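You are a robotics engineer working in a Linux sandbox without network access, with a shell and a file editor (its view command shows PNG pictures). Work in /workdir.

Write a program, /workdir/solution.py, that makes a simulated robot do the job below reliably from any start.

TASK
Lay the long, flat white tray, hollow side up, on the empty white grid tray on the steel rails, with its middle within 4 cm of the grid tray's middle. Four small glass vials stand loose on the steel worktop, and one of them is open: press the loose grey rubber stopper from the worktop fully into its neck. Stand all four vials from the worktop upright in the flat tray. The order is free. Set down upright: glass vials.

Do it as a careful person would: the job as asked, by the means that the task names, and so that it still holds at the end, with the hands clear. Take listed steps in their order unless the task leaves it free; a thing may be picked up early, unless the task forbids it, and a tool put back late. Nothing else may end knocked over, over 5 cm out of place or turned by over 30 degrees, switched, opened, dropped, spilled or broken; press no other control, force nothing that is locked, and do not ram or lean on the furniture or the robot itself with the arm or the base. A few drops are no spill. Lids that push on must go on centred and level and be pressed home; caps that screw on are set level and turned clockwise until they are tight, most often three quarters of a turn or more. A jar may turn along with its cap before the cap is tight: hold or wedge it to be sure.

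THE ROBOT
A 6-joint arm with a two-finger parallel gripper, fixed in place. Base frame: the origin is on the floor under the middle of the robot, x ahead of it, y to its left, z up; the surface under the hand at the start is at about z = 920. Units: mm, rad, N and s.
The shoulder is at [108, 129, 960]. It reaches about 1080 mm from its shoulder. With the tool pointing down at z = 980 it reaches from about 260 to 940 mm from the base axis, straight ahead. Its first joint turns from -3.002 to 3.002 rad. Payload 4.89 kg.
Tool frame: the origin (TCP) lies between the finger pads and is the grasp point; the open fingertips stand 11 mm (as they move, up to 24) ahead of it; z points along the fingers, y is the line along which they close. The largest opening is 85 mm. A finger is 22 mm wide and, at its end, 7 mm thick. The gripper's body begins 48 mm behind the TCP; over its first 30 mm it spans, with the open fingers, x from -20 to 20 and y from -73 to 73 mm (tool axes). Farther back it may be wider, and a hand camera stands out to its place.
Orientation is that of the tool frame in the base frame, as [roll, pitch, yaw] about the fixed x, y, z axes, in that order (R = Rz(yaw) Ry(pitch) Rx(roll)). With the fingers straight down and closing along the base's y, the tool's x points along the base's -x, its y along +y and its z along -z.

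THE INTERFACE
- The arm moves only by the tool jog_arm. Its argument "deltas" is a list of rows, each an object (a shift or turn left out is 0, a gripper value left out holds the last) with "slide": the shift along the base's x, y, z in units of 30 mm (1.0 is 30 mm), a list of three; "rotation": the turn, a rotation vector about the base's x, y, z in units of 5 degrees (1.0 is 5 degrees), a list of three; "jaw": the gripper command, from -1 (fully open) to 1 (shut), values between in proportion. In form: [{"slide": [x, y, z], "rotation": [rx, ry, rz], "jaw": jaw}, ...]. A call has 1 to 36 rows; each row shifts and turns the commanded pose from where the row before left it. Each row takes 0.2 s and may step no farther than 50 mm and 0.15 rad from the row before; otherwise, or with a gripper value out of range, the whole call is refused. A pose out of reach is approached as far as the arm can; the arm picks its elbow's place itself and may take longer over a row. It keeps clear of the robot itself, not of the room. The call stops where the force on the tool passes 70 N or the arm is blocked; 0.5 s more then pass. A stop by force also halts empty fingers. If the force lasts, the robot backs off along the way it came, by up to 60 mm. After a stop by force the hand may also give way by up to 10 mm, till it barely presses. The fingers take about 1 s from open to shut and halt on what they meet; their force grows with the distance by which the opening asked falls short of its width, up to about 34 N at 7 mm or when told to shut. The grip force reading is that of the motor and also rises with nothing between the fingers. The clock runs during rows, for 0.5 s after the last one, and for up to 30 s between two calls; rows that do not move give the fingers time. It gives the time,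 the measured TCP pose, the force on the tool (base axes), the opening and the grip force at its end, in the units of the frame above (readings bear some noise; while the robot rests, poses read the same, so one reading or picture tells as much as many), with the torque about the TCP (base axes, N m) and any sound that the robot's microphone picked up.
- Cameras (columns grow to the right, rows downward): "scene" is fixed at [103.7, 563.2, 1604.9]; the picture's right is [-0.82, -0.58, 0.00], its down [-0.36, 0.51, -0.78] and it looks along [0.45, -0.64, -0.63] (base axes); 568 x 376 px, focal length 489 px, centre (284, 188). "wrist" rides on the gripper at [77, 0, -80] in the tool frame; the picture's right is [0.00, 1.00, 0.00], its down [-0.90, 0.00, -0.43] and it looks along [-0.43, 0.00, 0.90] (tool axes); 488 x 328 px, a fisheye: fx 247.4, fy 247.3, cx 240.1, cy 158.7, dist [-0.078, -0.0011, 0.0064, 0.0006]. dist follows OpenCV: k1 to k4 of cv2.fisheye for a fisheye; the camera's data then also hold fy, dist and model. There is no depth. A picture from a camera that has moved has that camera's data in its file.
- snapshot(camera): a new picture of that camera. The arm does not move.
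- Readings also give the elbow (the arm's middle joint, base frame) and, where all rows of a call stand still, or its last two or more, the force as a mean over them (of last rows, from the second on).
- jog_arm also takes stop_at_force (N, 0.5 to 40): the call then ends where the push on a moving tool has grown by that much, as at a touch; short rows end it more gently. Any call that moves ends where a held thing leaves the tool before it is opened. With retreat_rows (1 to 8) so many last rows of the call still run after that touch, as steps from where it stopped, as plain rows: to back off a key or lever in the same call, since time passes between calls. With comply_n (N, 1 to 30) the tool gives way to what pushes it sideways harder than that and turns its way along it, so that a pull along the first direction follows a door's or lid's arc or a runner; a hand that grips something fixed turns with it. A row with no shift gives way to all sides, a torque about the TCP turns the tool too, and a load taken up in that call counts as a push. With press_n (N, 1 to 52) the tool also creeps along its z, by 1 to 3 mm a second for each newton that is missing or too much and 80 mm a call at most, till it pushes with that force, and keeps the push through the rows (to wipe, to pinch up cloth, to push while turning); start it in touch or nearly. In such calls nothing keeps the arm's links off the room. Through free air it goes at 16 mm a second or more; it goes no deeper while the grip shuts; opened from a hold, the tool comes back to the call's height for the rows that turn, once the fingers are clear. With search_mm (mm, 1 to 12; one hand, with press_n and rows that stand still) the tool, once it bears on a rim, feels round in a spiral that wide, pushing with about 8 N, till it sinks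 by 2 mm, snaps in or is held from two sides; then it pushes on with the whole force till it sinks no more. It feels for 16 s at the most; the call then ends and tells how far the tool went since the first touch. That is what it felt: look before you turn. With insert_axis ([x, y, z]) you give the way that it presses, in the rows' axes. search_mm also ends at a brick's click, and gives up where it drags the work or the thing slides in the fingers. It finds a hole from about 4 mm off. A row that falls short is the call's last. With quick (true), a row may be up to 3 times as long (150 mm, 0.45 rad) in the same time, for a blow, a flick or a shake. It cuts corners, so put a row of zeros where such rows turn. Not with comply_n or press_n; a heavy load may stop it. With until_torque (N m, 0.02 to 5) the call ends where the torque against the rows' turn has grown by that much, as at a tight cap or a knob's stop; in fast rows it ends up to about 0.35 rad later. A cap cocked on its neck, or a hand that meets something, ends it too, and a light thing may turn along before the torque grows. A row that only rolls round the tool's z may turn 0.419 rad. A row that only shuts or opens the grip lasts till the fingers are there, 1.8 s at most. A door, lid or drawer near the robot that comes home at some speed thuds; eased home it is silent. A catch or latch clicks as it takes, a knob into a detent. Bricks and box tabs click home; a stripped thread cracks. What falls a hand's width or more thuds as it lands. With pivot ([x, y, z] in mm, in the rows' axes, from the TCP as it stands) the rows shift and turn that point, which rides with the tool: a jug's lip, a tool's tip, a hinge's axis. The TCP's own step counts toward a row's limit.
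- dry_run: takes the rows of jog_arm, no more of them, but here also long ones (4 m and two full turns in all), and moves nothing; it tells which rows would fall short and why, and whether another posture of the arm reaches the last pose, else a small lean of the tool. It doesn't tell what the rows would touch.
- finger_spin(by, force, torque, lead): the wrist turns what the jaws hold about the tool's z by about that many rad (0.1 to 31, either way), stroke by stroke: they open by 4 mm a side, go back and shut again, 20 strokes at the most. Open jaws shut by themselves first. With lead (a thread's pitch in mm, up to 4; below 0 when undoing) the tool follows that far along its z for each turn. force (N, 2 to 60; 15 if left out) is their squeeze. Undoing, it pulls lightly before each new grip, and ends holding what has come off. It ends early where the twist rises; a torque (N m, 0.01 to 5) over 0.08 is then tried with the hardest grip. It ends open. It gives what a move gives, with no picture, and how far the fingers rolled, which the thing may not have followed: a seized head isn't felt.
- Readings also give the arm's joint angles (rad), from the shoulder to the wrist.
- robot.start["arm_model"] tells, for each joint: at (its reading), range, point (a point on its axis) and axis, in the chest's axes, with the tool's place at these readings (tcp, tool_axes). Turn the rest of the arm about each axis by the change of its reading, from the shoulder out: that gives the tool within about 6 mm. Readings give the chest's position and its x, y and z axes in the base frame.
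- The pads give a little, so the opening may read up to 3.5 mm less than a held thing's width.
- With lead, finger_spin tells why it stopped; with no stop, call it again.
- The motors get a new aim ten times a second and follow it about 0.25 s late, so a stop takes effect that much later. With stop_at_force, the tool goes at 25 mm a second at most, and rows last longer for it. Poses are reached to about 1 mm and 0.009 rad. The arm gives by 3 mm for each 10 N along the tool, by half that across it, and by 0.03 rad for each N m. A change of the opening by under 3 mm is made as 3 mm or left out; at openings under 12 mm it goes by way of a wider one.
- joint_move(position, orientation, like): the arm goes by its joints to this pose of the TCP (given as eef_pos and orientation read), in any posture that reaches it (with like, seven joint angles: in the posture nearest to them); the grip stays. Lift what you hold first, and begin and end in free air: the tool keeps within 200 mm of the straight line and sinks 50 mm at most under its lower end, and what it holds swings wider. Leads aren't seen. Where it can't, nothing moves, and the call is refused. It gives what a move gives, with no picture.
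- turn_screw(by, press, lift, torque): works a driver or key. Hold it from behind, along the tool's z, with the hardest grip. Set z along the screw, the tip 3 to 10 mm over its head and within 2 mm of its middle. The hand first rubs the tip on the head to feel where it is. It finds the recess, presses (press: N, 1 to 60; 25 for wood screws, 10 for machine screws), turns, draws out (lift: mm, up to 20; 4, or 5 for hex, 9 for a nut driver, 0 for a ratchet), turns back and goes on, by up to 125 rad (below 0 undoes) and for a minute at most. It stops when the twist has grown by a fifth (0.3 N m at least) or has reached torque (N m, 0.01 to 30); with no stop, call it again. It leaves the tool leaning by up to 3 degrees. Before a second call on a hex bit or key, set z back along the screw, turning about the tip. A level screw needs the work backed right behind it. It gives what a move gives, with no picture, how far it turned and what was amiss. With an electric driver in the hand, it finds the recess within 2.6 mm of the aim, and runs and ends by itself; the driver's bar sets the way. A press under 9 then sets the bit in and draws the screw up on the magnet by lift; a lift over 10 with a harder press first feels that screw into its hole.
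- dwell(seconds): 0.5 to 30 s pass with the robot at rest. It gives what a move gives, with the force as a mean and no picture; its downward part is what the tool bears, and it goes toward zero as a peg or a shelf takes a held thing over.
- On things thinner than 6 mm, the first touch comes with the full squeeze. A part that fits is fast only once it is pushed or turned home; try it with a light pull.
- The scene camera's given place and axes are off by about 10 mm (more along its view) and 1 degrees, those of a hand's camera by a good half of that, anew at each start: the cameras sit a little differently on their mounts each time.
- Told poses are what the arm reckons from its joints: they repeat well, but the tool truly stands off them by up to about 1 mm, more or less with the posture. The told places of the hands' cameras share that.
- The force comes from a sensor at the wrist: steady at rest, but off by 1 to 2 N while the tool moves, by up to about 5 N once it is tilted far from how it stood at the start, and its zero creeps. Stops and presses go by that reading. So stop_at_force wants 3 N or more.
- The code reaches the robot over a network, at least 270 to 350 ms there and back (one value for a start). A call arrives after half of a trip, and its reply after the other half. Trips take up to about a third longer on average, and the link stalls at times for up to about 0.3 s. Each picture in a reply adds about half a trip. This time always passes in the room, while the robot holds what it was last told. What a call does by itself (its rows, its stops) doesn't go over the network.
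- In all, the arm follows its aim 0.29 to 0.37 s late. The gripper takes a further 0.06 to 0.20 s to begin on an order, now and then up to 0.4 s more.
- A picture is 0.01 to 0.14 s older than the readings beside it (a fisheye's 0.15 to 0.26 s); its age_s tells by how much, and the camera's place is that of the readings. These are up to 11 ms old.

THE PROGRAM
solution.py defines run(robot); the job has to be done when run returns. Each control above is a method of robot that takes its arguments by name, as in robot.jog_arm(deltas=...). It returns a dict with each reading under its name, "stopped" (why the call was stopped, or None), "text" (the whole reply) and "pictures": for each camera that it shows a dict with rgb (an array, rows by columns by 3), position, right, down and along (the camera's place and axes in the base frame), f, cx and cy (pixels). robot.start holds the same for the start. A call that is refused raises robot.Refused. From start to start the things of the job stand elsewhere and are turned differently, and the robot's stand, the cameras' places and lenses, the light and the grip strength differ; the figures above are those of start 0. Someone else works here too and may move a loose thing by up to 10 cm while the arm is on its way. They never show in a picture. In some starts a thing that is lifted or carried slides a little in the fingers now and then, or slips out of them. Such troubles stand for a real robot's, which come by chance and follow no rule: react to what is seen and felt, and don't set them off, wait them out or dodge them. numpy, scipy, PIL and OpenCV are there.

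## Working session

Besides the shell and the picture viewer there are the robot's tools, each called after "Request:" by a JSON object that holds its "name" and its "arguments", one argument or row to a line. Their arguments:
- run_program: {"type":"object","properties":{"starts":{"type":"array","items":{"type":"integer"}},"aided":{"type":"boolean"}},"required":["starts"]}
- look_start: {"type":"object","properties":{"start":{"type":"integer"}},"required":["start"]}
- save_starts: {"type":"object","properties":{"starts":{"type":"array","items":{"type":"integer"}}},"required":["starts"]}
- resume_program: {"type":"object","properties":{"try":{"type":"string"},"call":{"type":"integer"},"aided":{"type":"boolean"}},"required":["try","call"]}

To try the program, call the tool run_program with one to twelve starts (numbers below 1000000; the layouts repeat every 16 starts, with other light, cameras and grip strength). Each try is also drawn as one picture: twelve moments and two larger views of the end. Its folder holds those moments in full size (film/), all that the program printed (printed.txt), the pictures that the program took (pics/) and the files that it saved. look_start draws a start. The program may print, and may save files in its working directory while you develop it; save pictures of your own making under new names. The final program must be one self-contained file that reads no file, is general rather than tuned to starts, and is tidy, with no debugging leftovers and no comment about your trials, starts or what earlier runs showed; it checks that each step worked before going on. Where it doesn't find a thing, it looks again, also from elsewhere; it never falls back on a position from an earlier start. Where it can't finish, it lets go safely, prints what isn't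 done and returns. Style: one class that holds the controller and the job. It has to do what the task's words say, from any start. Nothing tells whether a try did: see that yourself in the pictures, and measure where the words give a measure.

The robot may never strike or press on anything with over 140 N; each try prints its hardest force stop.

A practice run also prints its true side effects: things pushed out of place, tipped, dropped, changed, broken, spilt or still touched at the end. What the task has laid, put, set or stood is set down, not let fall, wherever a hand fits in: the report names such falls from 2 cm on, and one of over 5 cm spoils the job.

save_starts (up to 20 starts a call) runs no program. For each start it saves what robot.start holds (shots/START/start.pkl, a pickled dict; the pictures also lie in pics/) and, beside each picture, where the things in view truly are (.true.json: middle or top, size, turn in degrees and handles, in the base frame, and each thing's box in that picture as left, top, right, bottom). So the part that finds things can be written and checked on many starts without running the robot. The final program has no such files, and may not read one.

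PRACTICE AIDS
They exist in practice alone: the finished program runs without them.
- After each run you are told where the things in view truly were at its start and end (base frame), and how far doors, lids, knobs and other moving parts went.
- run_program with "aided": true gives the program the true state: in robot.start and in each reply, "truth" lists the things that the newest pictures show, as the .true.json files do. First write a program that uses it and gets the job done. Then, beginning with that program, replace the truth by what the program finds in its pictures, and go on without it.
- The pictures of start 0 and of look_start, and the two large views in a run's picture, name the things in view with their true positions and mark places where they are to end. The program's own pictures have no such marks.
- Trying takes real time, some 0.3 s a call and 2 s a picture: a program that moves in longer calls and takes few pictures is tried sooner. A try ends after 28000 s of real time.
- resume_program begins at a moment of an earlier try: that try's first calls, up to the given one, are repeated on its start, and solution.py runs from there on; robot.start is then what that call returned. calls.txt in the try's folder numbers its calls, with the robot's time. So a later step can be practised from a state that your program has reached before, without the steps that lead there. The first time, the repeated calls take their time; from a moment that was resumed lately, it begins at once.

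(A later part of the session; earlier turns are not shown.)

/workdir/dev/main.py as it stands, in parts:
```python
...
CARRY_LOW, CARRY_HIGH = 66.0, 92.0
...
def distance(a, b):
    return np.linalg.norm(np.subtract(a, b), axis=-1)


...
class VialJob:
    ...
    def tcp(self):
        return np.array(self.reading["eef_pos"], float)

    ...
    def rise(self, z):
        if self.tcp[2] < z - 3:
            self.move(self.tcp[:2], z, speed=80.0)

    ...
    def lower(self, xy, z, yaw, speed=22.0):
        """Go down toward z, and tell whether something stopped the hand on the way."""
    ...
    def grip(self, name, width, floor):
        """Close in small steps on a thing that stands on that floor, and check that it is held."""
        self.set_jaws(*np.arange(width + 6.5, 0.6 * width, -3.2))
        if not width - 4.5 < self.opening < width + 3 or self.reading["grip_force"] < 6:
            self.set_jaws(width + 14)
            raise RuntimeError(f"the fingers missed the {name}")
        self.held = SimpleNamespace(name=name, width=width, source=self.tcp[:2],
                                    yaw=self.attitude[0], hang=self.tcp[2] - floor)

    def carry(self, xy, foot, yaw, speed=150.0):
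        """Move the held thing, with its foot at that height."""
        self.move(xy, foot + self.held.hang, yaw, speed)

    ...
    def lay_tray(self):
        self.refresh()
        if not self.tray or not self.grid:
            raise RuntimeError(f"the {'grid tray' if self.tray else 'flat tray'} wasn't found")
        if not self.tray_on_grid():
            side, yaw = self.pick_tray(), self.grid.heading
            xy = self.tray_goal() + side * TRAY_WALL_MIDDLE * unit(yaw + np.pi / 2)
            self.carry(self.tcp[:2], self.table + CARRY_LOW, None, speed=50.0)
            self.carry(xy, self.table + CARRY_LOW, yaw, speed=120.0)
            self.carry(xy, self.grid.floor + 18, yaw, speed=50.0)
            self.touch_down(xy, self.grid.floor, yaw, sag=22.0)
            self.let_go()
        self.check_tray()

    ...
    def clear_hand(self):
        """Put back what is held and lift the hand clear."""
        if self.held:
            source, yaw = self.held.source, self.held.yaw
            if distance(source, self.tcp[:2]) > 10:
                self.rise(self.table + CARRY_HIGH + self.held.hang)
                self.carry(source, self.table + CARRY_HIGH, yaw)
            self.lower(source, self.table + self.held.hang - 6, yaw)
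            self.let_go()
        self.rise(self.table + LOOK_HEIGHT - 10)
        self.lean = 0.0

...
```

Request:
{"name": "run_program", "arguments": {
  "starts": [14,17,22,37,39,43,45,131,166,202,203,185]
}}

```text
start 14: the program ran to its end; ended at 667 s after 291 calls; force stops 0; side effects: none; picture: runs/030_start14/film.png
truly, at the start (base frame, mm): flat white tray middle [490.0, -117.0, 929.0], turned 174.0 degrees; central grid tray top top [866.0, -126.0, 948.0], turned -90.0 degrees; glass vial middle [400.0, 28.0, 944.0], turned -112.0 degrees; flat tray well top [490.0, -117.0, 925.0], turned 174.0 degrees; stoppered vial middle [600.0, -471.0, 944.0], turned -90.0 degrees; stoppered vial middle [480.0, -481.0, 944.0], turned -90.0 degrees; stoppered vial middle [580.0, 139.0, 944.0], turned -90.0 degrees; rubber stopper middle [580.0, 139.0, 966.0], turned -90.0 degrees; rubber stopper middle [470.0, 200.0, 925.0], turned -90.0 degrees
truly, at the end (base frame, mm): flat white tray middle [866.0, -126.0, 957.0], turned -180.0 degrees; central grid tray top top [866.0, -126.0, 948.0], turned -90.0 degrees; glass vial middle [830.0, -126.0, 977.0], turned -115.0 degrees; flat tray well top [866.0, -126.0, 953.0], turned -180.0 degrees; stoppered vial middle [867.0, -126.0, 977.0], turned -11.0 degrees; stoppered vial middle [793.0, -127.0, 977.0], turned 0.0 degrees; stoppered vial middle [905.0, -127.0, 977.0], turned -110.0 degrees; rubber stopper middle [867.0, -126.0, 999.0], turned -11.0 degrees; rubber stopper middle [830.0, -126.0, 999.0], turned -126.0 degrees; rubber stopper middle [905.0, -127.0, 999.0], turned -110.0 degrees; rubber stopper middle [793.0, -127.0, 999.0], turned 0.0 degrees; central grid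 tray middle [866.0, -126.0, 934.0], turned -90.0 degrees
truly, parts that move: lane stop peg slides from 0 (shut) to 25 (open) mm: 0 at the start, 0 to 0 on the way, 0 at the end; infeed switch turns from 0 (shut) to 60 (open) degrees: 0 at the start, 0 to 0 on the way, 0 at the end; main switch turns from 0 (shut) to 60 (open) degrees: 60 at the start, 60 to 60 on the way, 60 at the end; outfeed switch turns from 0 (shut) to 60 (open) degrees: 0 at the start, 0 to 0 on the way, 0 at the end; fill button slides from 0 (shut) to 4 (open) mm: -0 at the start, -0 to -0 on the way, -0 at the end; turntable switch turns from 0 (shut) to 60 (open) degrees: 0 at the start, 0 to 0 on the way, 0 at the end; reset button slides from 0 (shut) to 4 (open) mm: -0 at the start, -0 to -0 on the way, -0 at the end; doser plunger slides from 0 (shut) to 20 (open) mm: -0 at the start, -0 to -0 on the way, -0 at the end
Trouble: the flat tray slipped out of the fingers.
Trouble: a move ended early (stopped in row 3: the held thing left the tool; the commanded pose is now the measured one).
Trouble: the flat tray slipped out of the fingers.
Done.

start 17: the program ran to its end; ended at 454 s after 207 calls; force stops 0; side effects: none; picture: runs/030_start17/film.png
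truly, at the start (base frame, mm): flat white tray middle [450.0, -304.0, 929.0], turned 153.0 degrees; central grid tray top top [816.0, -176.0, 948.0], turned -90.0 degrees; glass vial middle [420.0, -92.0, 944.0], turned 95.0 degrees; flat tray well top [450.0, -304.0, 925.0], turned 153.0 degrees; stoppered vial middle [550.0, -444.0, 944.0], turned -90.0 degrees; stoppered vial middle [430.0, -454.0, 944.0], turned -90.0 degrees; stoppered vial middle [530.0, 166.0, 944.0], turned -90.0 degrees; rubber stopper middle [530.0, 166.0, 966.0], turned -90.0 degrees; rubber stopper middle [420.0, 150.0, 925.0], turned -90.0 degrees; lane stop peg middle [720.0, 305.0, 928.0], slid to 0.0 (shut 0.0, open 25.0)
truly, at the end (base frame, mm): flat white tray middle [817.0, -178.0, 957.0], turned -180.0 degrees; central grid tray top top [817.0, -176.0, 948.0], turned -90.0 degrees; glass vial middle [837.0, -178.0, 977.0], turned 112.0 degrees; flat tray well top [817.0, -178.0, 953.0], turned -180.0 degrees; stoppered vial middle [874.0, -178.0, 977.0], turned -23.0 degrees; stoppered vial middle [801.0, -179.0, 977.0], turned 0.0 degrees; stoppered vial middle [766.0, -179.0, 977.0], turned -119.0 degrees; rubber stopper middle [801.0, -179.0, 999.0], turned 0.0 degrees; rubber stopper middle [837.0, -178.0, 999.0], turned -147.0 degrees; rubber stopper middle [766.0, -179.0, 999.0], turned -119.0 degrees; rubber stopper middle [874.0, -178.0, 999.0], turned -23.0 degrees; central grid tray middle [817.0, -176.0, 934.0], turned -90.0 degrees
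truly, parts that move: lane stop peg slides from 0 (shut) to 25 (open) mm: 0 at the start, 0 to 0 on the way, 0 at the end; digital scale tare button slides from 0 (shut) to 2 (open) mm: -0 at the start, -0 to -0 on the way, -0 at the end; doser plunger slides from 0 (shut) to 20 (open) mm: -0 at the start, -0 to -0 on the way, -0 at the end; infeed switch turns from 0 (shut) to 60 (open) degrees: 0 at the start, 0 to 0 on the way, 0 at the end; main switch turns from 0 (shut) to 60 (open) degrees: 60 at the start, 60 to 60 on the way, 60 at the end; outfeed switch turns from 0 (shut) to 60 (open) degrees: 0 at the start, 0 to 0 on the way, 0 at the end; fill button slides from 0 (shut) to 4 (open) mm: -0 at the start, -0 to -0 on the way, -0 at the end; turntable switch turns from 0 (shut) to 60 (open) degrees: 0 at the start, 0 to 0 on the way, 0 at the end
Done.

start 22: the program ran to its end; ended at 571 s after 248 calls; force stops 0; side effects: none; picture: runs/030_start22/film.png
truly, at the start (base frame, mm): flat white tray middle [521.0, 78.0, 929.0], turned 175.0 degrees; central grid tray top top [916.0, -126.0, 948.0], turned -90.0 degrees; glass vial middle [591.0, 605.0, 944.0], turned 48.0 degrees; flat tray well top [521.0, 78.0, 925.0], turned 175.0 degrees; stoppered vial middle [650.0, -125.0, 944.0], turned -90.0 degrees; stoppered vial middle [530.0, -135.0, 944.0], turned -90.0 degrees; stoppered vial middle [630.0, 485.0, 944.0], turned -90.0 degrees; rubber stopper middle [520.0, 200.0, 925.0], turned -90.0 degrees; rubber stopper middle [530.0, -135.0, 966.0], turned -90.0 degrees; rubber stopper middle [650.0, -125.0, 966.0], turned -90.0 degrees
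truly, at the end (base frame, mm): flat white tray middle [907.0, -126.0, 957.0], turned 180.0 degrees; central grid tray top top [916.0, -126.0, 948.0], turned -90.0 degrees; glass vial middle [796.0, -126.0, 977.0], turned -29.0 degrees; flat tray well top [907.0, -126.0, 953.0], turned 180.0 degrees; stoppered vial middle [905.0, -126.0, 977.0], turned -70.0 degrees; stoppered vial middle [869.0, -126.0, 977.0], turned -74.0 degrees; stoppered vial middle [832.0, -126.0, 977.0], turned -154.0 degrees; rubber stopper middle [869.0, -126.0, 999.0], turned -74.0 degrees; rubber stopper middle [832.0, -126.0, 999.0], turned -154.0 degrees; rubber stopper middle [905.0, -126.0, 999.0], turned -70.0 degrees; rubber stopper middle [796.0, -126.0, 999.0], turned -123.0 degrees; central grid tray middle [916.0, -126.0, 934.0], turned -90.0 degrees
truly, parts that move: lane stop peg slides from 0 (shut) to 25 (open) mm: 0 at the start, 0 to 0 on the way, 0 at the end; doser plunger slides from 0 (shut) to 20 (open) mm: -0 at the start, -0 to -0 on the way, -0 at the end; infeed switch turns from 0 (shut) to 60 (open) degrees: 0 at the start, 0 to 0 on the way, 0 at the end; main switch turns from 0 (shut) to 60 (open) degrees: 60 at the start, 60 to 60 on the way, 60 at the end; outfeed switch turns from 0 (shut) to 60 (open) degrees: 0 at the start, 0 to 0 on the way, 0 at the end; fill button slides from 0 (shut) to 4 (open) mm: -0 at the start, -0 to -0 on the way, -0 at the end; turntable switch turns from 0 (shut) to 60 (open) degrees: 0 at the start, 0 to 0 on the way, 0 at the end; reset button slides from 0 (shut) to 4 (open) mm: -0 at the start, -0 to -0 on the way, -0 at the end
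Trouble: the flat tray slid down in the fingers.
Done.

start 37: the program ran to its end; ended at 552 s after 240 calls; force stops 0; side effects: none; picture: runs/030_start37/film.png
truly, at the start (base frame, mm): flat white tray middle [523.0, 2.0, 929.0], turned -18.0 degrees; central grid tray top top [916.0, -176.0, 948.0], turned -90.0 degrees; glass vial middle [722.0, 433.0, 944.0], turned -52.0 degrees; flat tray well top [523.0, 2.0, 925.0], turned -18.0 degrees; stoppered vial middle [650.0, -301.0, 944.0], turned -90.0 degrees; stoppered vial middle [530.0, -311.0, 944.0], turned -90.0 degrees; stoppered vial middle [630.0, 309.0, 944.0], turned -90.0 degrees; rubber stopper middle [530.0, -311.0, 966.0], turned -90.0 degrees; rubber stopper middle [650.0, -301.0, 966.0], turned -90.0 degrees; steel dish middle [480.0, -611.0, 929.0], turned -90.0 degrees
truly, at the end (base frame, mm): flat white tray middle [898.0, -173.0, 957.0], turned 0.0 degrees; central grid tray top top [917.0, -176.0, 948.0], turned -90.0 degrees; glass vial middle [787.0, -172.0, 977.0], turned -112.0 degrees; flat tray well top [898.0, -173.0, 953.0], turned 0.0 degrees; stoppered vial middle [898.0, -172.0, 977.0], turned -31.0 degrees; stoppered vial middle [861.0, -172.0, 977.0], turned -22.0 degrees; stoppered vial middle [824.0, -172.0, 977.0], turned -140.0 degrees; rubber stopper middle [861.0, -172.0, 999.0], turned -22.0 degrees; rubber stopper middle [824.0, -172.0, 999.0], turned -140.0 degrees; rubber stopper middle [898.0, -172.0, 999.0], turned -31.0 degrees; rubber stopper middle [787.0, -172.0, 999.0], turned -121.0 degrees; central grid tray middle [917.0, -176.0, 934.0], turned -90.0 degrees
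truly, parts that move: lane stop peg slides from 0 (shut) to 25 (open) mm: 0 at the start, 0 to 0 on the way, 0 at the end; infeed switch turns from 0 (shut) to 60 (open) degrees: 0 at the start, 0 to 0 on the way, 0 at the end; outfeed switch turns from 0 (shut) to 60 (open) degrees: 0 at the start, 0 to 0 on the way, 0 at the end; fill button slides from 0 (shut) to 4 (open) mm: -0 at the start, -0 to -0 on the way, -0 at the end; turntable switch turns from 0 (shut) to 60 (open) degrees: 0 at the start, 0 to 0 on the way, 0 at the end; doser plunger slides from 0 (shut) to 20 (open) mm: -0 at the start, -0 to -0 on the way, -0 at the end; digital scale tare button slides from 0 (shut) to 2 (open) mm: -0 at the start, -0 to -0 on the way, -0 at the end; main switch turns from 0 (shut) to 60 (open) degrees: 60 at the start, 60 to 60 on the way, 60 at the end
Trouble: the vial slipped out of the fingers.
Done.

start 39: the program ran to its end; ended at 461 s after 207 calls; force stops 0; side effects: none; picture: runs/030_start39/film.png
truly, at the start (base frame, mm): flat white tray middle [613.0, -311.0, 929.0], turned -176.0 degrees; central grid tray top top [916.0, -126.0, 948.0], turned -90.0 degrees; glass vial middle [681.0, -90.0, 944.0], turned 161.0 degrees; flat tray well top [613.0, -311.0, 925.0], turned -176.0 degrees; stoppered vial middle [650.0, -482.0, 944.0], turned -90.0 degrees; stoppered vial middle [530.0, -492.0, 944.0], turned -90.0 degrees; stoppered vial middle [630.0, 128.0, 944.0], turned -90.0 degrees; rubber stopper middle [630.0, 128.0, 966.0], turned -90.0 degrees; rubber stopper middle [530.0, -492.0, 966.0], turned -90.0 degrees; rubber stopper middle [650.0, -482.0, 966.0], turned -90.0 degrees; rubber stopper middle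 [520.0, 200.0, 925.0], turned -90.0 degrees; central grid tray middle [916.0, -126.0, 934.0], turned -90.0 degrees
truly, at the end (base frame, mm): flat white tray middle [907.0, -124.0, 957.0], turned 180.0 degrees; central grid tray top top [916.0, -126.0, 948.0], turned -90.0 degrees; glass vial middle [906.0, -124.0, 977.0], turned -174.0 degrees; flat tray well top [907.0, -124.0, 953.0], turned 180.0 degrees; stoppered vial middle [831.0, -125.0, 977.0], turned -23.0 degrees; stoppered vial middle [793.0, -125.0, 977.0], turned 0.0 degrees; stoppered vial middle [870.0, -125.0, 977.0], turned -113.0 degrees; rubber stopper middle [870.0, -125.0, 999.0], turned -113.0 degrees; rubber stopper middle [831.0, -125.0, 999.0], turned -23.0 degrees; rubber stopper middle [906.0, -124.0, 999.0], turned -122.0 degrees; rubber stopper middle [793.0, -125.0, 999.0], turned 0.0 degrees; central grid tray middle [916.0, -126.0, 934.0], turned -90.0 degrees
truly, parts that move: lane stop peg slides from 0 (shut) to 25 (open) mm: 0 at the start, 0 to 0 on the way, 0 at the end; infeed switch turns from 0 (shut) to 60 (open) degrees: 0 at the start, 0 to 0 on the way, 0 at the end; main switch turns from 0 (shut) to 60 (open) degrees: 60 at the start, 60 to 60 on the way, 60 at the end; outfeed switch turns from 0 (shut) to 60 (open) degrees: 0 at the start, 0 to 0 on the way, 0 at the end; turntable switch turns from 0 (shut) to 60 (open) degrees: 0 at the start, 0 to 0 on the way, 0 at the end; reset button slides from 0 (shut) to 4 (open) mm: -0 at the start, -0 to -0 on the way, -0 at the end; doser plunger slides from 0 (shut) to 20 (open) mm: -0 at the start, -0 to -0 on the way, -0 at the end; fill button slides from 0 (shut) to 4 (open) mm: -0 at the start, -0 to -0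 on the way, -0 at the end
Done.

start 43: the program ran to its end; ended at 632 s after 287 calls; force stops 0; side effects: none; picture: runs/030_start43/film.png
truly, at the start (base frame, mm): flat white tray middle [506.0, -126.0, 929.0], turned 157.0 degrees; central grid tray top top [816.0, -176.0, 948.0], turned -90.0 degrees; glass vial middle [599.0, 25.0, 944.0], turned 97.0 degrees; flat tray well top [506.0, -126.0, 925.0], turned 157.0 degrees; stoppered vial middle [550.0, -318.0, 944.0], turned -90.0 degrees; stoppered vial middle [430.0, -328.0, 944.0], turned -90.0 degrees; stoppered vial middle [530.0, 292.0, 944.0], turned -90.0 degrees; rubber stopper middle [550.0, -318.0, 966.0], turned -90.0 degrees; rubber stopper middle [430.0, -328.0, 966.0], turned -90.0 degrees; central grid tray middle [816.0, -176.0, 934.0], turned -90.0 degrees; rubber stopper middle [420.0, 150.0, 925.0], turned -90.0 degrees
truly, at the end (base frame, mm): flat white tray middle [818.0, -176.0, 957.0], turned -180.0 degrees; central grid tray top top [816.0, -176.0, 948.0], turned -90.0 degrees; glass vial middle [837.0, -175.0, 977.0], turned 99.0 degrees; flat tray well top [818.0, -176.0, 953.0], turned -180.0 degrees; stoppered vial middle [875.0, -176.0, 977.0], turned -30.0 degrees; stoppered vial middle [801.0, -176.0, 977.0], turned -22.0 degrees; stoppered vial middle [763.0, -176.0, 977.0], turned -150.0 degrees; rubber stopper middle [801.0, -176.0, 999.0], turned -22.0 degrees; rubber stopper middle [837.0, -175.0, 999.0], turned -140.0 degrees; rubber stopper middle [763.0, -176.0, 999.0], turned -150.0 degrees; rubber stopper middle [875.0, -176.0, 999.0], turned -30.0 degrees; central grid tray middle [816.0, -176.0, 934.0], turned -90.0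 degrees
truly, parts that move: lane stop peg slides from 0 (shut) to 25 (open) mm: 0 at the start, 0 to 0 on the way, 0 at the end; infeed switch turns from 0 (shut) to 60 (open) degrees: 0 at the start, 0 to 0 on the way, 0 at the end; main switch turns from 0 (shut) to 60 (open) degrees: 60 at the start, 60 to 60 on the way, 60 at the end; outfeed switch turns from 0 (shut) to 60 (open) degrees: 0 at the start, 0 to 0 on the way, 0 at the end; fill button slides from 0 (shut) to 4 (open) mm: -0 at the start, -0 to -0 on the way, -0 at the end; turntable switch turns from 0 (shut) to 60 (open) degrees: 0 at the start, 0 to 0 on the way, 0 at the end; reset button slides from 0 (shut) to 4 (open) mm: -0 at the start, -0 to -0 on the way, -0 at the end; doser plunger slides from 0 (shut) to 20 (open) mm: -0 at the start, -0 to -0 on the way, -0 at the end
Trouble: the flat tray's weight isn't where its middle was seen.
Trouble: the vial slid down in the fingers.
Done.

start 45: the program ran to its end; ended at 461 s after 202 calls; force stops 0; side effects: none; picture: runs/030_start45/film.png
truly, at the start (base frame, mm): flat white tray middle [475.0, -21.0, 929.0], turned -174.0 degrees; central grid tray top top [816.0, -126.0, 948.0], turned -90.0 degrees; glass vial middle [523.0, 223.0, 944.0], turned 39.0 degrees; flat tray well top [475.0, -21.0, 925.0], turned -174.0 degrees; stoppered vial middle [550.0, -207.0, 944.0], turned -90.0 degrees; stoppered vial middle [430.0, -217.0, 944.0], turned -90.0 degrees; stoppered vial middle [530.0, 403.0, 944.0], turned -90.0 degrees; rubber stopper middle [530.0, 403.0, 966.0], turned -90.0 degrees; rubber stopper middle [420.0, 200.0, 925.0], turned -90.0 degrees
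truly, at the end (base frame, mm): flat white tray middle [818.0, -126.0, 957.0], turned 180.0 degrees; central grid tray top top [816.0, -126.0, 948.0], turned -90.0 degrees; glass vial middle [800.0, -128.0, 977.0], turned -23.0 degrees; flat tray well top [818.0, -126.0, 953.0], turned 180.0 degrees; stoppered vial middle [874.0, -128.0, 977.0], turned -59.0 degrees; stoppered vial middle [836.0, -128.0, 977.0], turned -40.0 degrees; stoppered vial middle [764.0, -127.0, 977.0], turned -157.0 degrees; rubber stopper middle [800.0, -128.0, 999.0], turned -148.0 degrees; rubber stopper middle [836.0, -128.0, 999.0], turned -40.0 degrees; rubber stopper middle [764.0, -127.0, 999.0], turned -157.0 degrees; rubber stopper middle [874.0, -128.0, 999.0], turned -59.0 degrees; central grid tray middle [816.0, -126.0, 934.0], turned -90.0 degrees
truly, parts that move: lane stop peg slides from 0 (shut) to 25 (open) mm: 0 at the start, 0 to 0 on the way, 0 at the end; doser plunger slides from 0 (shut) to 20 (open) mm: -0 at the start, -0 to -0 on the way, -0 at the end; infeed switch turns from 0 (shut) to 60 (open) degrees: 0 at the start, 0 to 0 on the way, 0 at the end; main switch turns from 0 (shut) to 60 (open) degrees: 60 at the start, 60 to 60 on the way, 60 at the end; outfeed switch turns from 0 (shut) to 60 (open) degrees: 0 at the start, 0 to 0 on the way, 0 at the end; fill button slides from 0 (shut) to 4 (open) mm: -0 at the start, -0 to -0 on the way, -0 at the end; turntable switch turns from 0 (shut) to 60 (open) degrees: 0 at the start, 0 to 0 on the way, 0 at the end; reset button slides from 0 (shut) to 4 (open) mm: -0 at the start, -0 to -0 on the way, -0 at the end
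Done.

start 131: the program ran to its end; ended at 449 s after 204 calls; force stops 0; side effects: none; picture: runs/030_start131/film.png
truly, at the start (base frame, mm): flat white tray middle [469.0, 57.0, 929.0], turned -8.0 degrees; central grid tray top top [866.0, -176.0, 948.0], turned -90.0 degrees; glass vial middle [546.0, 286.0, 944.0], turned 177.0 degrees; flat tray well top [469.0, 57.0, 925.0], turned -8.0 degrees; stoppered vial middle [600.0, -158.0, 944.0], turned -90.0 degrees; stoppered vial middle [480.0, -168.0, 944.0], turned -90.0 degrees; stoppered vial middle [580.0, 452.0, 944.0], turned -90.0 degrees; rubber stopper middle [470.0, 150.0, 925.0], turned -90.0 degrees; rubber stopper middle [480.0, -168.0, 966.0], turned -90.0 degrees; rubber stopper middle [600.0, -158.0, 966.0], turned -90.0 degrees; rubber stopper middle [580.0, 452.0, 966.0], turned -90.0 degrees; lane stop peg middle [770.0, 305.0, 928.0], slid to 0.0 (shut 0.0, open 25.0)
truly, at the end (base frame, mm): flat white tray middle [866.0, -176.0, 957.0], turned 0.0 degrees; central grid tray top top [866.0, -176.0, 948.0], turned -90.0 degrees; glass vial middle [823.0, -176.0, 977.0], turned 112.0 degrees; flat tray well top [866.0, -176.0, 953.0], turned 0.0 degrees; stoppered vial middle [897.0, -176.0, 977.0], turned -61.0 degrees; stoppered vial middle [861.0, -175.0, 977.0], turned -51.0 degrees; stoppered vial middle [787.0, -176.0, 977.0], turned -170.0 degrees; rubber stopper middle [861.0, -175.0, 999.0], turned -51.0 degrees; rubber stopper middle [823.0, -176.0, 999.0], turned -140.0 degrees; rubber stopper middle [897.0, -176.0, 999.0], turned -61.0 degrees; rubber stopper middle [787.0, -176.0, 999.0], turned -170.0 degrees; central grid tray middle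 [866.0, -176.0, 934.0], turned -90.0 degrees
truly, parts that move: lane stop peg slides from 0 (shut) to 25 (open) mm: 0 at the start, 0 to 0 on the way, 0 at the end; doser plunger slides from 0 (shut) to 20 (open) mm: -0 at the start, -0 to -0 on the way, -0 at the end; digital scale tare button slides from 0 (shut) to 2 (open) mm: -0 at the start, -0 to -0 on the way, -0 at the end; infeed switch turns from 0 (shut) to 60 (open) degrees: 0 at the start, 0 to 0 on the way, 0 at the end; main switch turns from 0 (shut) to 60 (open) degrees: 60 at the start, 60 to 60 on the way, 60 at the end; outfeed switch turns from 0 (shut) to 60 (open) degrees: 0 at the start, 0 to 0 on the way, 0 at the end; fill button slides from 0 (shut) to 4 (open) mm: -0 at the start, -0 to -0 on the way, -0 at the end; turntable switch turns from 0 (shut) to 60 (open) degrees: 0 at the start, 0 to 0 on the way, 0 at the end
Done.

start 166: the program ran to its end; ended at 473 s after 203 calls; force stops 0; side effects: none; picture: runs/030_start166/film.png
truly, at the start (base frame, mm): flat white tray middle [521.0, 78.0, 929.0], turned 175.0 degrees; central grid tray top top [916.0, -126.0, 948.0], turned -90.0 degrees; glass vial middle [591.0, 605.0, 944.0], turned 48.0 degrees; flat tray well top [521.0, 78.0, 925.0], turned 175.0 degrees; stoppered vial middle [650.0, -125.0, 944.0], turned -90.0 degrees; stoppered vial middle [530.0, -135.0, 944.0], turned -90.0 degrees; stoppered vial middle [630.0, 485.0, 944.0], turned -90.0 degrees; rubber stopper middle [530.0, -135.0, 966.0], turned -90.0 degrees; rubber stopper middle [650.0, -125.0, 966.0], turned -90.0 degrees; steel dish middle [480.0, -435.0, 929.0], turned -90.0 degrees; rubber stopper middle [520.0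, 200.0, 925.0], turned -90.0 degrees; central grid tray middle [916.0, -126.0, 934.0], turned -90.0 degrees
truly, at the end (base frame, mm): flat white tray middle [908.0, -123.0, 957.0], turned 180.0 degrees; central grid tray top top [916.0, -126.0, 948.0], turned -90.0 degrees; glass vial middle [798.0, -123.0, 977.0], turned -20.0 degrees; flat tray well top [908.0, -123.0, 953.0], turned 180.0 degrees; stoppered vial middle [908.0, -123.0, 977.0], turned -69.0 degrees; stoppered vial middle [872.0, -123.0, 977.0], turned -68.0 degrees; stoppered vial middle [835.0, -123.0, 977.0], turned -170.0 degrees; rubber stopper middle [872.0, -123.0, 999.0], turned -68.0 degrees; rubber stopper middle [835.0, -123.0, 999.0], turned -170.0 degrees; rubber stopper middle [908.0, -123.0, 999.0], turned -69.0 degrees; rubber stopper middle [798.0, -123.0, 999.0], turned -112.0 degrees; central grid tray middle [916.0, -126.0, 934.0], turned -90.0 degrees
truly, parts that move: lane stop peg slides from 0 (shut) to 25 (open) mm: 0 at the start, 0 to 0 on the way, 0 at the end; infeed switch turns from 0 (shut) to 60 (open) degrees: 0 at the start, 0 to 0 on the way, 0 at the end; main switch turns from 0 (shut) to 60 (open) degrees: 60 at the start, 60 to 60 on the way, 60 at the end; outfeed switch turns from 0 (shut) to 60 (open) degrees: 0 at the start, 0 to 0 on the way, 0 at the end; fill button slides from 0 (shut) to 4 (open) mm: -0 at the start, -0 to -0 on the way, -0 at the end; turntable switch turns from 0 (shut) to 60 (open) degrees: 0 at the start, 0 to 0 on the way, 0 at the end; reset button slides from 0 (shut) to 4 (open) mm: -0 at the start, -0 to -0 on the way, -0 at the end; doser plunger slides from 0 (shut) to 20 (open) mm: -0 at the start, -0 to -0 on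 the way, -0 at the end
Done.

start 202: the program ran to its end; ended at 454 s after 192 calls; force stops 0; side effects: none; picture: runs/030_start202/film.png
truly, at the start (base frame, mm): flat white tray middle [457.0, -163.0, 929.0], turned 170.0 degrees; central grid tray top top [816.0, -176.0, 948.0], turned -90.0 degrees; glass vial middle [503.0, 213.0, 944.0], turned 115.0 degrees; flat tray well top [457.0, -163.0, 925.0], turned 170.0 degrees; stoppered vial middle [550.0, -285.0, 944.0], turned -90.0 degrees; stoppered vial middle [430.0, -295.0, 944.0], turned -90.0 degrees; stoppered vial middle [530.0, 325.0, 944.0], turned -90.0 degrees; rubber stopper middle [550.0, -285.0, 966.0], turned -90.0 degrees; rubber stopper middle [430.0, -295.0, 966.0], turned -90.0 degrees; central grid tray middle [816.0, -176.0, 934.0], turned -90.0 degrees; rubber stopper middle [420.0, 150.0, 925.0], turned -90.0 degrees
truly, at the end (base frame, mm): flat white tray middle [817.0, -176.0, 957.0], turned 180.0 degrees; central grid tray top top [816.0, -176.0, 948.0], turned -90.0 degrees; glass vial middle [800.0, -175.0, 977.0], turned 66.0 degrees; flat tray well top [817.0, -176.0, 953.0], turned 180.0 degrees; stoppered vial middle [874.0, -176.0, 977.0], turned -40.0 degrees; stoppered vial middle [836.0, -176.0, 977.0], turned -21.0 degrees; stoppered vial middle [763.0, -176.0, 977.0], turned -150.0 degrees; rubber stopper middle [800.0, -175.0, 999.0], turned -133.0 degrees; rubber stopper middle [836.0, -176.0, 999.0], turned -21.0 degrees; rubber stopper middle [763.0, -176.0, 999.0], turned -150.0 degrees; rubber stopper middle [874.0, -176.0, 999.0], turned -40.0 degrees; central grid tray middle [816.0, -176.0, 934.0], turned -90.0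 degrees
truly, parts that move: lane stop peg slides from 0 (shut) to 25 (open) mm: 0 at the start, 0 to 0 on the way, 0 at the end; infeed switch turns from 0 (shut) to 60 (open) degrees: 0 at the start, 0 to 0 on the way, 0 at the end; main switch turns from 0 (shut) to 60 (open) degrees: 60 at the start, 60 to 60 on the way, 60 at the end; outfeed switch turns from 0 (shut) to 60 (open) degrees: 0 at the start, 0 to 0 on the way, 0 at the end; fill button slides from 0 (shut) to 4 (open) mm: -0 at the start, -0 to -0 on the way, -0 at the end; turntable switch turns from 0 (shut) to 60 (open) degrees: 0 at the start, 0 to 0 on the way, 0 at the end; reset button slides from 0 (shut) to 4 (open) mm: -0 at the start, -0 to -0 on the way, -0 at the end; doser plunger slides from 0 (shut) to 20 (open) mm: -0 at the start, -0 to -0 on the way, -0 at the end
Done.

start 203: the program ran to its end; ended at 434 s after 196 calls; force stops 0; side effects: none; picture: runs/030_start203/film.png
truly, at the start (base frame, mm): flat white tray middle [506.0, -126.0, 929.0], turned 157.0 degrees; central grid tray top top [816.0, -176.0, 948.0], turned -90.0 degrees; glass vial middle [599.0, 25.0, 944.0], turned 97.0 degrees; flat tray well top [506.0, -126.0, 925.0], turned 157.0 degrees; stoppered vial middle [550.0, -318.0, 944.0], turned -90.0 degrees; stoppered vial middle [430.0, -328.0, 944.0], turned -90.0 degrees; stoppered vial middle [530.0, 292.0, 944.0], turned -90.0 degrees; rubber stopper middle [420.0, 150.0, 925.0], turned -90.0 degrees; rubber stopper middle [530.0, 292.0, 966.0], turned -90.0 degrees
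truly, at the end (base frame, mm): flat white tray middle [816.0, -175.0, 957.0], turned 180.0 degrees; central grid tray top top [816.0, -176.0, 948.0], turned -90.0 degrees; glass vial middle [835.0, -174.0, 977.0], turned 97.0 degrees; flat tray well top [816.0, -175.0, 953.0], turned 180.0 degrees; stoppered vial middle [873.0, -174.0, 977.0], turned -22.0 degrees; stoppered vial middle [798.0, -174.0, 977.0], turned -23.0 degrees; stoppered vial middle [761.0, -174.0, 977.0], turned -151.0 degrees; rubber stopper middle [798.0, -174.0, 999.0], turned -23.0 degrees; rubber stopper middle [835.0, -174.0, 999.0], turned -132.0 degrees; rubber stopper middle [761.0, -174.0, 999.0], turned -151.0 degrees; rubber stopper middle [873.0, -174.0, 999.0], turned -22.0 degrees; central grid tray middle [816.0, -176.0, 934.0], turned -90.0 degrees
truly, parts that move: lane stop peg slides from 0 (shut) to 25 (open) mm: 0 at the start, 0 to 0 on the way, 0 at the end; digital scale tare button slides from 0 (shut) to 2 (open) mm: -0 at the start, -0 to -0 on the way, -0 at the end; doser plunger slides from 0 (shut) to 20 (open) mm: -0 at the start, -0 to -0 on the way, -0 at the end; infeed switch turns from 0 (shut) to 60 (open) degrees: 0 at the start, 0 to 0 on the way, 0 at the end; main switch turns from 0 (shut) to 60 (open) degrees: 60 at the start, 60 to 60 on the way, 60 at the end; outfeed switch turns from 0 (shut) to 60 (open) degrees: 0 at the start, 0 to 0 on the way, 0 at the end; fill button slides from 0 (shut) to 4 (open) mm: -0 at the start, -0 to -0 on the way, -0 at the end; turntable switch turns from 0 (shut) to 60 (open) degrees: 0 at the start, 0 to 0 on the way, 0 at the end
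Done.

start 185: the program ran to its end; ended at 446 s after 197 calls; force stops 0; side effects: none; picture: runs/030_start185/film.png
truly, at the start (base frame, mm): flat white tray middle [519.0, -128.0, 929.0], turned -12.0 degrees; central grid tray top top [816.0, -76.0, 948.0], turned -90.0 degrees; glass vial middle [574.0, 26.0, 944.0], turned -150.0 degrees; flat tray well top [519.0, -128.0, 925.0], turned -12.0 degrees; stoppered vial middle [550.0, -300.0, 944.0], turned -90.0 degrees; stoppered vial middle [430.0, -310.0, 944.0], turned -90.0 degrees; stoppered vial middle [530.0, 310.0, 944.0], turned -90.0 degrees; rubber stopper middle [430.0, -310.0, 966.0], turned -90.0 degrees; rubber stopper middle [550.0, -300.0, 966.0], turned -90.0 degrees
truly, at the end (base frame, mm): flat white tray middle [817.0, -76.0, 957.0], turned 0.0 degrees; central grid tray top top [816.0, -76.0, 948.0], turned -90.0 degrees; glass vial middle [874.0, -76.0, 977.0], turned -148.0 degrees; flat tray well top [817.0, -76.0, 953.0], turned 0.0 degrees; stoppered vial middle [837.0, -76.0, 977.0], turned -29.0 degrees; stoppered vial middle [800.0, -76.0, 977.0], turned -22.0 degrees; stoppered vial middle [765.0, -76.0, 977.0], turned -151.0 degrees; rubber stopper middle [800.0, -76.0, 999.0], turned -22.0 degrees; rubber stopper middle [837.0, -76.0, 999.0], turned -29.0 degrees; rubber stopper middle [765.0, -76.0, 999.0], turned -151.0 degrees; rubber stopper middle [874.0, -76.0, 999.0], turned -142.0 degrees; central grid tray middle [816.0, -76.0, 934.0], turned -90.0 degrees
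truly, parts that move: lane stop peg slides from 0 (shut) to 25 (open) mm: 0 at the start, 0 to 0 on the way, 0 at the end; infeed switch turns from 0 (shut) to 60 (open) degrees: 0 at the start, 0 to 0 on the way, 0 at the end; main switch turns from 0 (shut) to 60 (open) degrees: 60 at the start, 60 to 60 on the way, 60 at the end; outfeed switch turns from 0 (shut) to 60 (open) degrees: 0 at the start, 0 to 0 on the way, 0 at the end; fill button slides from 0 (shut) to 4 (open) mm: -0 at the start, -0 to -0 on the way, -0 at the end; turntable switch turns from 0 (shut) to 60 (open) degrees: 0 at the start, 0 to 0 on the way, 0 at the end; reset button slides from 0 (shut) to 4 (open) mm: -0 at the start, -0 to -0 on the way, -0 at the end; doser plunger slides from 0 (shut) to 20 (open) mm: -0 at the start, -0 to -0 on the way, -0 at the end
Done.
```

```bash
cd /workdir; for s in 14 22; do echo == $s; grep -B6 -A7 "PRINT Trouble" runs/030_start$s/trace.txt | grep -v "picture\|locate" | sed 's/stopped in row/row/; s/M\[[^]]*\]//' | cut -c1-150; done; echo == 43; grep -B12 "weight" runs/030_start43/trace.txt | cut -c1-150;  grep SURVEY runs/030_start43/trace.txt | sed 's/.*tray/tray/' | cut -c1-90
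```

```text
== 14
  #95 t204 [493.7, -81.5, 946.8] att[-6.0, -0.0, 0.0] F[0.7, -0.4, 1.1]  w44.4 g0.5 {'stop_at_force': 4.0} row 3: the force on the tool changed by as 
  #96 t206 [493.3, -81.4, 949.6] att[-6.0, 0.0, -0.0] F[0.6, 0.0, 0.1]  w44.4 g0.1   
  #97 t210 [493.4, -81.3, 949.6] att[-6.0, 0.0, -0.0] F[0.8, 0.4, 0.1]  w21.6 g30.6   
grip -> None
  #98 t214 [493.4, -80.5, 961.8] att[-7.0, 0.0, 0.0] F[-0.4, 1.1, 5.2]  w0.0 g20.9   
  #99 t214 [493.4, -80.5, 961.8] att[-7.0, 0.0, 0.0] F[-0.4, 1.1, 5.2]  w0.0 g20.9   
PRINT Trouble: the flat tray slipped out of the fingers.
  #100 t215 [493.3, -80.8, 986.1] att[-6.0, 0.0, 0.0] F[0.3, -0.1, 0.3]  w0.0 g22.0  row 3: the held thing left the tool; the commanded pose is now th
PRINT Trouble: a move ended early (row 3: the held thing left the tool; the commanded pose is now the measured one).
  #101 t218 [493.0, -80.5, 1049.8] att[-6.0, -0.0, 0.0] F[0.1, -0.1, 0.2]  w0.0 g21.7   
clear_hand -> None
  #102 t221 [493.1, -80.3, 1155.0] att[-6.0, -0.0, 0.0] F[0.7, 0.1, -0.1]  w0.0 g22.3   
  #103 t224 [493.1, -80.3, 1155.0] att[-6.0, -0.0, 0.0] F[0.6, 0.1, 0.1]  w85.2 g0.1   
  #104 t227 [485.3, -410.1, 1154.7] att[-0.0, 0.0, -0.0] F[0.8, 0.7, 0.3]  w85.2 g0.1   
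  #106 t230 [485.1, -216.2, 1154.3] att[0.0, 0.0, -0.0] F[0.4, -0.3, 0.2]  w85.2 g0.0   
--
grip -> None
  #140 t303 [494.7, -86.9, 959.5] att[-7.0, 0.0, -0.0] F[0.3, -0.3, -2.8]  w21.6 g30.0   
pick_tray -> 1
  #141 t306 [494.2, -86.4, 1015.1] att[-7.0, 0.0, -0.0] F[0.3, -0.7, -2.8]  w21.6 g31.1   
  #142 t310 [607.4, -87.8, 1014.6] att[-5.0, 0.0, 0.0] F[0.2, -0.2, 0.2]  w0.0 g24.9   
  #143 t310 [607.4, -87.8, 1014.6] att[-5.0, 0.0, 0.0] F[0.2, -0.2, 0.2]  w0.0 g24.9   
PRINT Trouble: the flat tray slipped out of the fingers.
  #144 t312 [607.2, -87.7, 1049.9] att[-5.0, 0.0, 0.0] F[0.4, -0.8, 0.3]  w0.0 g25.2   
clear_hand -> None
  #145 t315 [607.2, -87.8, 1154.8] att[-5.0, 0.0, -0.0] F[0.6, -0.3, 0.2]  w0.0 g24.9   
  #146 t317 [607.2, -87.8, 1154.7] att[-5.0, 0.0, -0.0] F[0.4, -0.1, 0.3]  w84.8 g0.0   
  #147 t321 [420.4, -500.3, 1154.8] att[0.0, -0.0, 0.0] F[0.8, 0.0, 0.1]  w84.8 g0.1   
  #149 t324 [420.1, -325.8, 1154.5] att[0.0, -0.0, -0.0] F[0.4, -0.6, 0.6]  w84.8 g0.0   
== 22
pick_tray -> 1
  #90 t197 [524.0, 113.2, 1016.2] att[-5.0, 0.0, 0.0] F[0.4, 0.1, -2.8]  w21.6 g41.9   
  #91 t202 [905.8, -88.3, 1016.1] att[-0.0, 0.0, -0.0] F[-0.1, 0.8, -3.7]  w21.6 g41.4   
  #92 t204 [906.3, -88.2, 996.2] att[-0.0, 0.0, -0.0] F[-0.6, 0.6, -3.1]  w21.6 g42.0   
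  #93 t209 [906.9, -88.0, 987.1] att[-0.0, 0.0, -0.0] F[0.0, 0.6, -0.4]  w10.3 g42.8   
  #94 t209 [906.9, -88.0, 987.1] att[-0.0, 0.0, -0.0] F[0.0, 0.6, -0.4]  w10.3 g42.8 {'stop_at_force': 4.0}  
PRINT Trouble: the flat tray slid down in the fingers.
  #95 t211 [906.8, -88.1, 1041.7] att[-0.0, 0.0, 0.0] F[0.4, 0.7, -3.4]  w10.3 g42.5   
  #96 t216 [524.3, 114.7, 1041.7] att[-5.0, -0.0, -0.0] F[0.1, -0.1, -3.4]  w10.3 g43.2   
  #97 t221 [524.0, 114.6, 959.1] att[-4.0, -0.0, -0.0] F[0.6, 0.6, -3.0]  w10.3 g43.1 {'stop_at_force': 4.0} row 23: the force on the tool changed by 
  #98 t222 [524.3, 114.5, 959.1] att[-5.0, -0.0, -0.0] F[0.4, 1.3, -3.6]  w10.3 g42.5 {'stop_at_force': 4.0} row 3: the force on the tool changed by a
  #99 t224 [524.4, 114.6, 959.2] att[-5.0, -0.0, 0.0] F[0.3, 0.8, -0.5]  w35.3 g0.1   
  #100 t227 [524.1, 114.6, 1018.8] att[-5.0, -0.0, 0.0] F[0.4, 0.5, -0.3]  w35.3 g0.0   
  #101 t228 [524.5, 113.8, 1050.1] att[-5.0, 1.0, 0.0] F[0.0, 0.2, -0.7]  w35.3 g0.2   
== 43
  #90 t188 [520.2, -93.2, 978.6] att[-23.0, 0.0, -0.0] F[0.3, 0.3, 0.5] M[-0.07, 0.04, 0.03] w44.5 g0.1   
  #91 t192 [520.2, -93.1, 946.8] att[-23.0, 0.0, -0.0] F[-0.1, 0.3, 1.1] M[-0.05, -0.02, 0.02] w44.5 g0.0 {'stop_at_force': 4.0} stopped in row 12: th
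  #92 t193 [520.2, -93.0, 946.7] att[-23.0, 0.0, -0.0] F[-0.3, 0.5, 0.3] M[-0.08, -0.03, 0.02] w44.5 g0.1 {'stop_at_force': 4.0} stopped in row 3: the
  #93 t194 [520.1, -93.1, 949.4] att[-23.0, 0.0, -0.0] F[0.0, 0.4, 0.1] M[-0.06, -0.01, 0.01] w44.5 g0.1   
  #94 t198 [519.9, -93.2, 949.6] att[-23.0, -0.0, 0.0] F[0.1, 0.0, 0.2] M[-0.15, -0.12, 0.0] w21.4 g43.0   
grip -> None
  #95 t201 [519.8, -92.2, 959.1] att[-23.0, 0.0, -0.0] F[-0.1, 0.2, -3.0] M[-0.17, -0.08, -0.01] w21.4 g42.7   
  #96 t203 [520.2, -93.1, 949.8] att[-23.0, 0.0, 0.0] F[0.4, -0.1, -1.6] M[-0.12, -0.09, 0.0] w21.4 g42.6 {'stop_at_force': 4.0} stopped in row 7: the
  #97 t204 [520.5, -93.3, 950.0] att[-23.0, 0.0, -0.0] F[-0.1, 0.6, -1.9] M[-0.21, -0.16, 0.0] w21.4 g42.8 {'stop_at_force': 4.0} stopped in row 3: th
touch_down -> None
  #98 t206 [520.5, -93.3, 950.0] att[-23.0, 0.0, -0.0] F[0.8, 0.3, -0.2] M[-0.04, 0.1, 0.01] w40.2 g0.1   
  #99 t208 [519.8, -93.0, 1009.3] att[-23.0, 0.0, -0.0] F[0.2, 0.7, -1.1] M[-0.1, 0.01, -0.01] w40.2 g0.1   
PRINT Trouble: the flat tray's weight isn't where its middle was seen.
tray {xy=[506.0, -126.0] floor=920.00 slope=0.00 heading=-0.40 score=0.20} grid {xy=[816.0
tray {xy=[502.0, -46.0] floor=919.90 slope=0.00 heading=-0.39 score=0.20} grid {xy=[816.0,
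tray {xy=[817.0, -176.0] floor=947.90 slope=0.00 heading=0.01 score=0.32} grid {xy=[816.0,
```

```bash
cd /workdir; sed -n '383p;681p;761p;845p' dev/main.py; cat > /tmp/ed.py <<'E'
p='dev/main.py'; s=open(p).read()
def rep(a,b,n=1):
    global s
    assert s.count(a)==n,(a,s.count(a)); s=s.replace(a,b)
rep('''            self.carry(xy, self.grid.floor + 18, yaw, speed=50.0)
''','''            self.held.rest, self.held.yaw = xy, yaw
            self.carry(xy, self.grid.floor + 18, yaw, speed=50.0)
''')
rep("width=width, source=self.tcp[:2],","width=width, rest=self.tcp[:2],")
rep('''        """Put back what is held and lift the hand clear."""
        if self.held:
            source, yaw = self.held.source, self.held.yaw
            if distance(source, self.tcp[:2]) > 10:
                self.rise(self.table + CARRY_HIGH + self.held.hang)
                self.carry(source, self.table + CARRY_HIGH, yaw)
            self.lower(source, self.table + self.held.hang - 6, yaw)
''','''        """Set what is held down at its last safe resting place, and lift the hand clear."""
        if self.held:
            rest, yaw = self.held.rest, self.held.yaw
            if distance(rest, self.tcp[:2]) > 10:
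                self.rise(self.table + CARRY_HIGH + self.held.hang)
                self.carry(rest, self.table + CARRY_HIGH, yaw)
            self.lower(rest, self.table + self.held.hang - 6, yaw)
''')
open(p,'w').write(s)
E
python /tmp/ed.py; cat dev/main.py dev/trace.py > solution.py; python -c "import solution"; sed -n 136,143p runs/027_start185/calls.txt | cut -c1-120
python - <<'E'
import ast,re
s=open('/workdir/dev/main.py').read(); t=ast.parse(s)
names=[n.name for n in ast.walk(t) if isinstance(n,ast.FunctionDef)]+[x.id for n in t.body if isinstance(n,ast.Assign) for tt in n.targets for x in ast.walk(tt) if isinstance(x,ast.Name)]+[a.asname or a.name for n in t.body if isinstance(n,(ast.Import,ast.ImportFrom)) for a in n.names]
print('unused:',[n for n in names if len(re.findall(r'\b'+n+r'\b',s))<2])
E
```

```text
            return view, (at_height(spots[0, 0] + step * cells, self.table) - self.eye(view)) @ self.gaze(view)
        sides = self.evidence([view], STOPPER, self.tcp[:2] + offsets, self.tcp[2] - self.held.hang, 1.2, 0.4)
            views = [self.look(tray.xy, LOOK_HEIGHT + 40, yaw) for yaw in (across, wrap(tray.heading, np.pi))]
        first = np.clip(ARM_REACH - distance(self.tray.xy, 0), 3 * SLOT_PITCH - SLOT_LIMIT, 1.5 * SLOT_PITCH)
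136 303.5 s jog_arm
137 307.9 s jog_arm
138 310.7 s jog_arm
139 312.9 s jog_arm
140 315.7 s jog_arm
141 317.9 s jog_arm
142 321.3 s jog_arm
143 321.6 s snapshot
unused: ['__init__']
```

Request:
{"name": "resume_program", "arguments": {
  "try": "runs/027_start185",
  "call": 141
}}

```text
start 185: the program ran to its end; ended at 942 s after 298 calls; force stops 0; side effects: none; picture: runs/031_start185/film.png
truly, at the start (base frame, mm): flat white tray middle [519.0, -128.0, 929.0], turned -12.0 degrees; central grid tray top top [816.0, -76.0, 948.0], turned -90.0 degrees; glass vial middle [574.0, 26.0, 944.0], turned -150.0 degrees; flat tray well top [519.0, -128.0, 925.0], turned -12.0 degrees; stoppered vial middle [550.0, -300.0, 944.0], turned -90.0 degrees; stoppered vial middle [430.0, -310.0, 944.0], turned -90.0 degrees; stoppered vial middle [530.0, 310.0, 944.0], turned -90.0 degrees; rubber stopper middle [430.0, -310.0, 966.0], turned -90.0 degrees; rubber stopper middle [550.0, -300.0, 966.0], turned -90.0 degrees
truly, at the end (base frame, mm): flat white tray middle [816.0, -77.0, 957.0], turned 0.0 degrees; central grid tray top top [816.0, -76.0, 948.0], turned -90.0 degrees; glass vial middle [873.0, -77.0, 977.0], turned -158.0 degrees; flat tray well top [816.0, -77.0, 953.0], turned 0.0 degrees; stoppered vial middle [763.0, -77.0, 977.0], turned -102.0 degrees; stoppered vial middle [835.0, -77.0, 977.0], turned -23.0 degrees; stoppered vial middle [799.0, -77.0, 977.0], turned -150.0 degrees; rubber stopper middle [799.0, -77.0, 999.0], turned -150.0 degrees; rubber stopper middle [835.0, -77.0, 999.0], turned -23.0 degrees; rubber stopper middle [763.0, -77.0, 999.0], turned -102.0 degrees; rubber stopper middle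 [873.0, -77.0, 999.0], turned -148.0 degrees; central grid tray middle [816.0, -76.0, 934.0], turned -90.0 degrees
truly, parts that move: lane stop peg slides from 0 (shut) to 25 (open) mm: 0 at the start, 0 to 0 on the way, 0 at the end; infeed switch turns from 0 (shut) to 60 (open) degrees: 0 at the start, 0 to 0 on the way, 0 at the end; main switch turns from 0 (shut) to 60 (open) degrees: 60 at the start, 60 to 60 on the way, 60 at the end; outfeed switch turns from 0 (shut) to 60 (open) degrees: 0 at the start, 0 to 0 on the way, 0 at the end; fill button slides from 0 (shut) to 4 (open) mm: -0 at the start, -0 to -0 on the way, -0 at the end; turntable switch turns from 0 (shut) to 60 (open) degrees: 0 at the start, 0 to 0 on the way, 0 at the end; reset button slides from 0 (shut) to 4 (open) mm: -0 at the start, -0 to -0 on the way, -0 at the end; emergency stop button slides from 0 (shut) to 8 (open) mm: 0 at the start, 0 to 0 on the way, 0 at the end
Trouble: the loose stopper wasn't found.
Trouble: the loose stopper wasn't found.
Trouble: the loose stopper wasn't found.
Trouble: the loose stopper wasn't found.
Trouble: the loose stopper wasn't found.
Not done: the stopper isn't in the open vial.
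```

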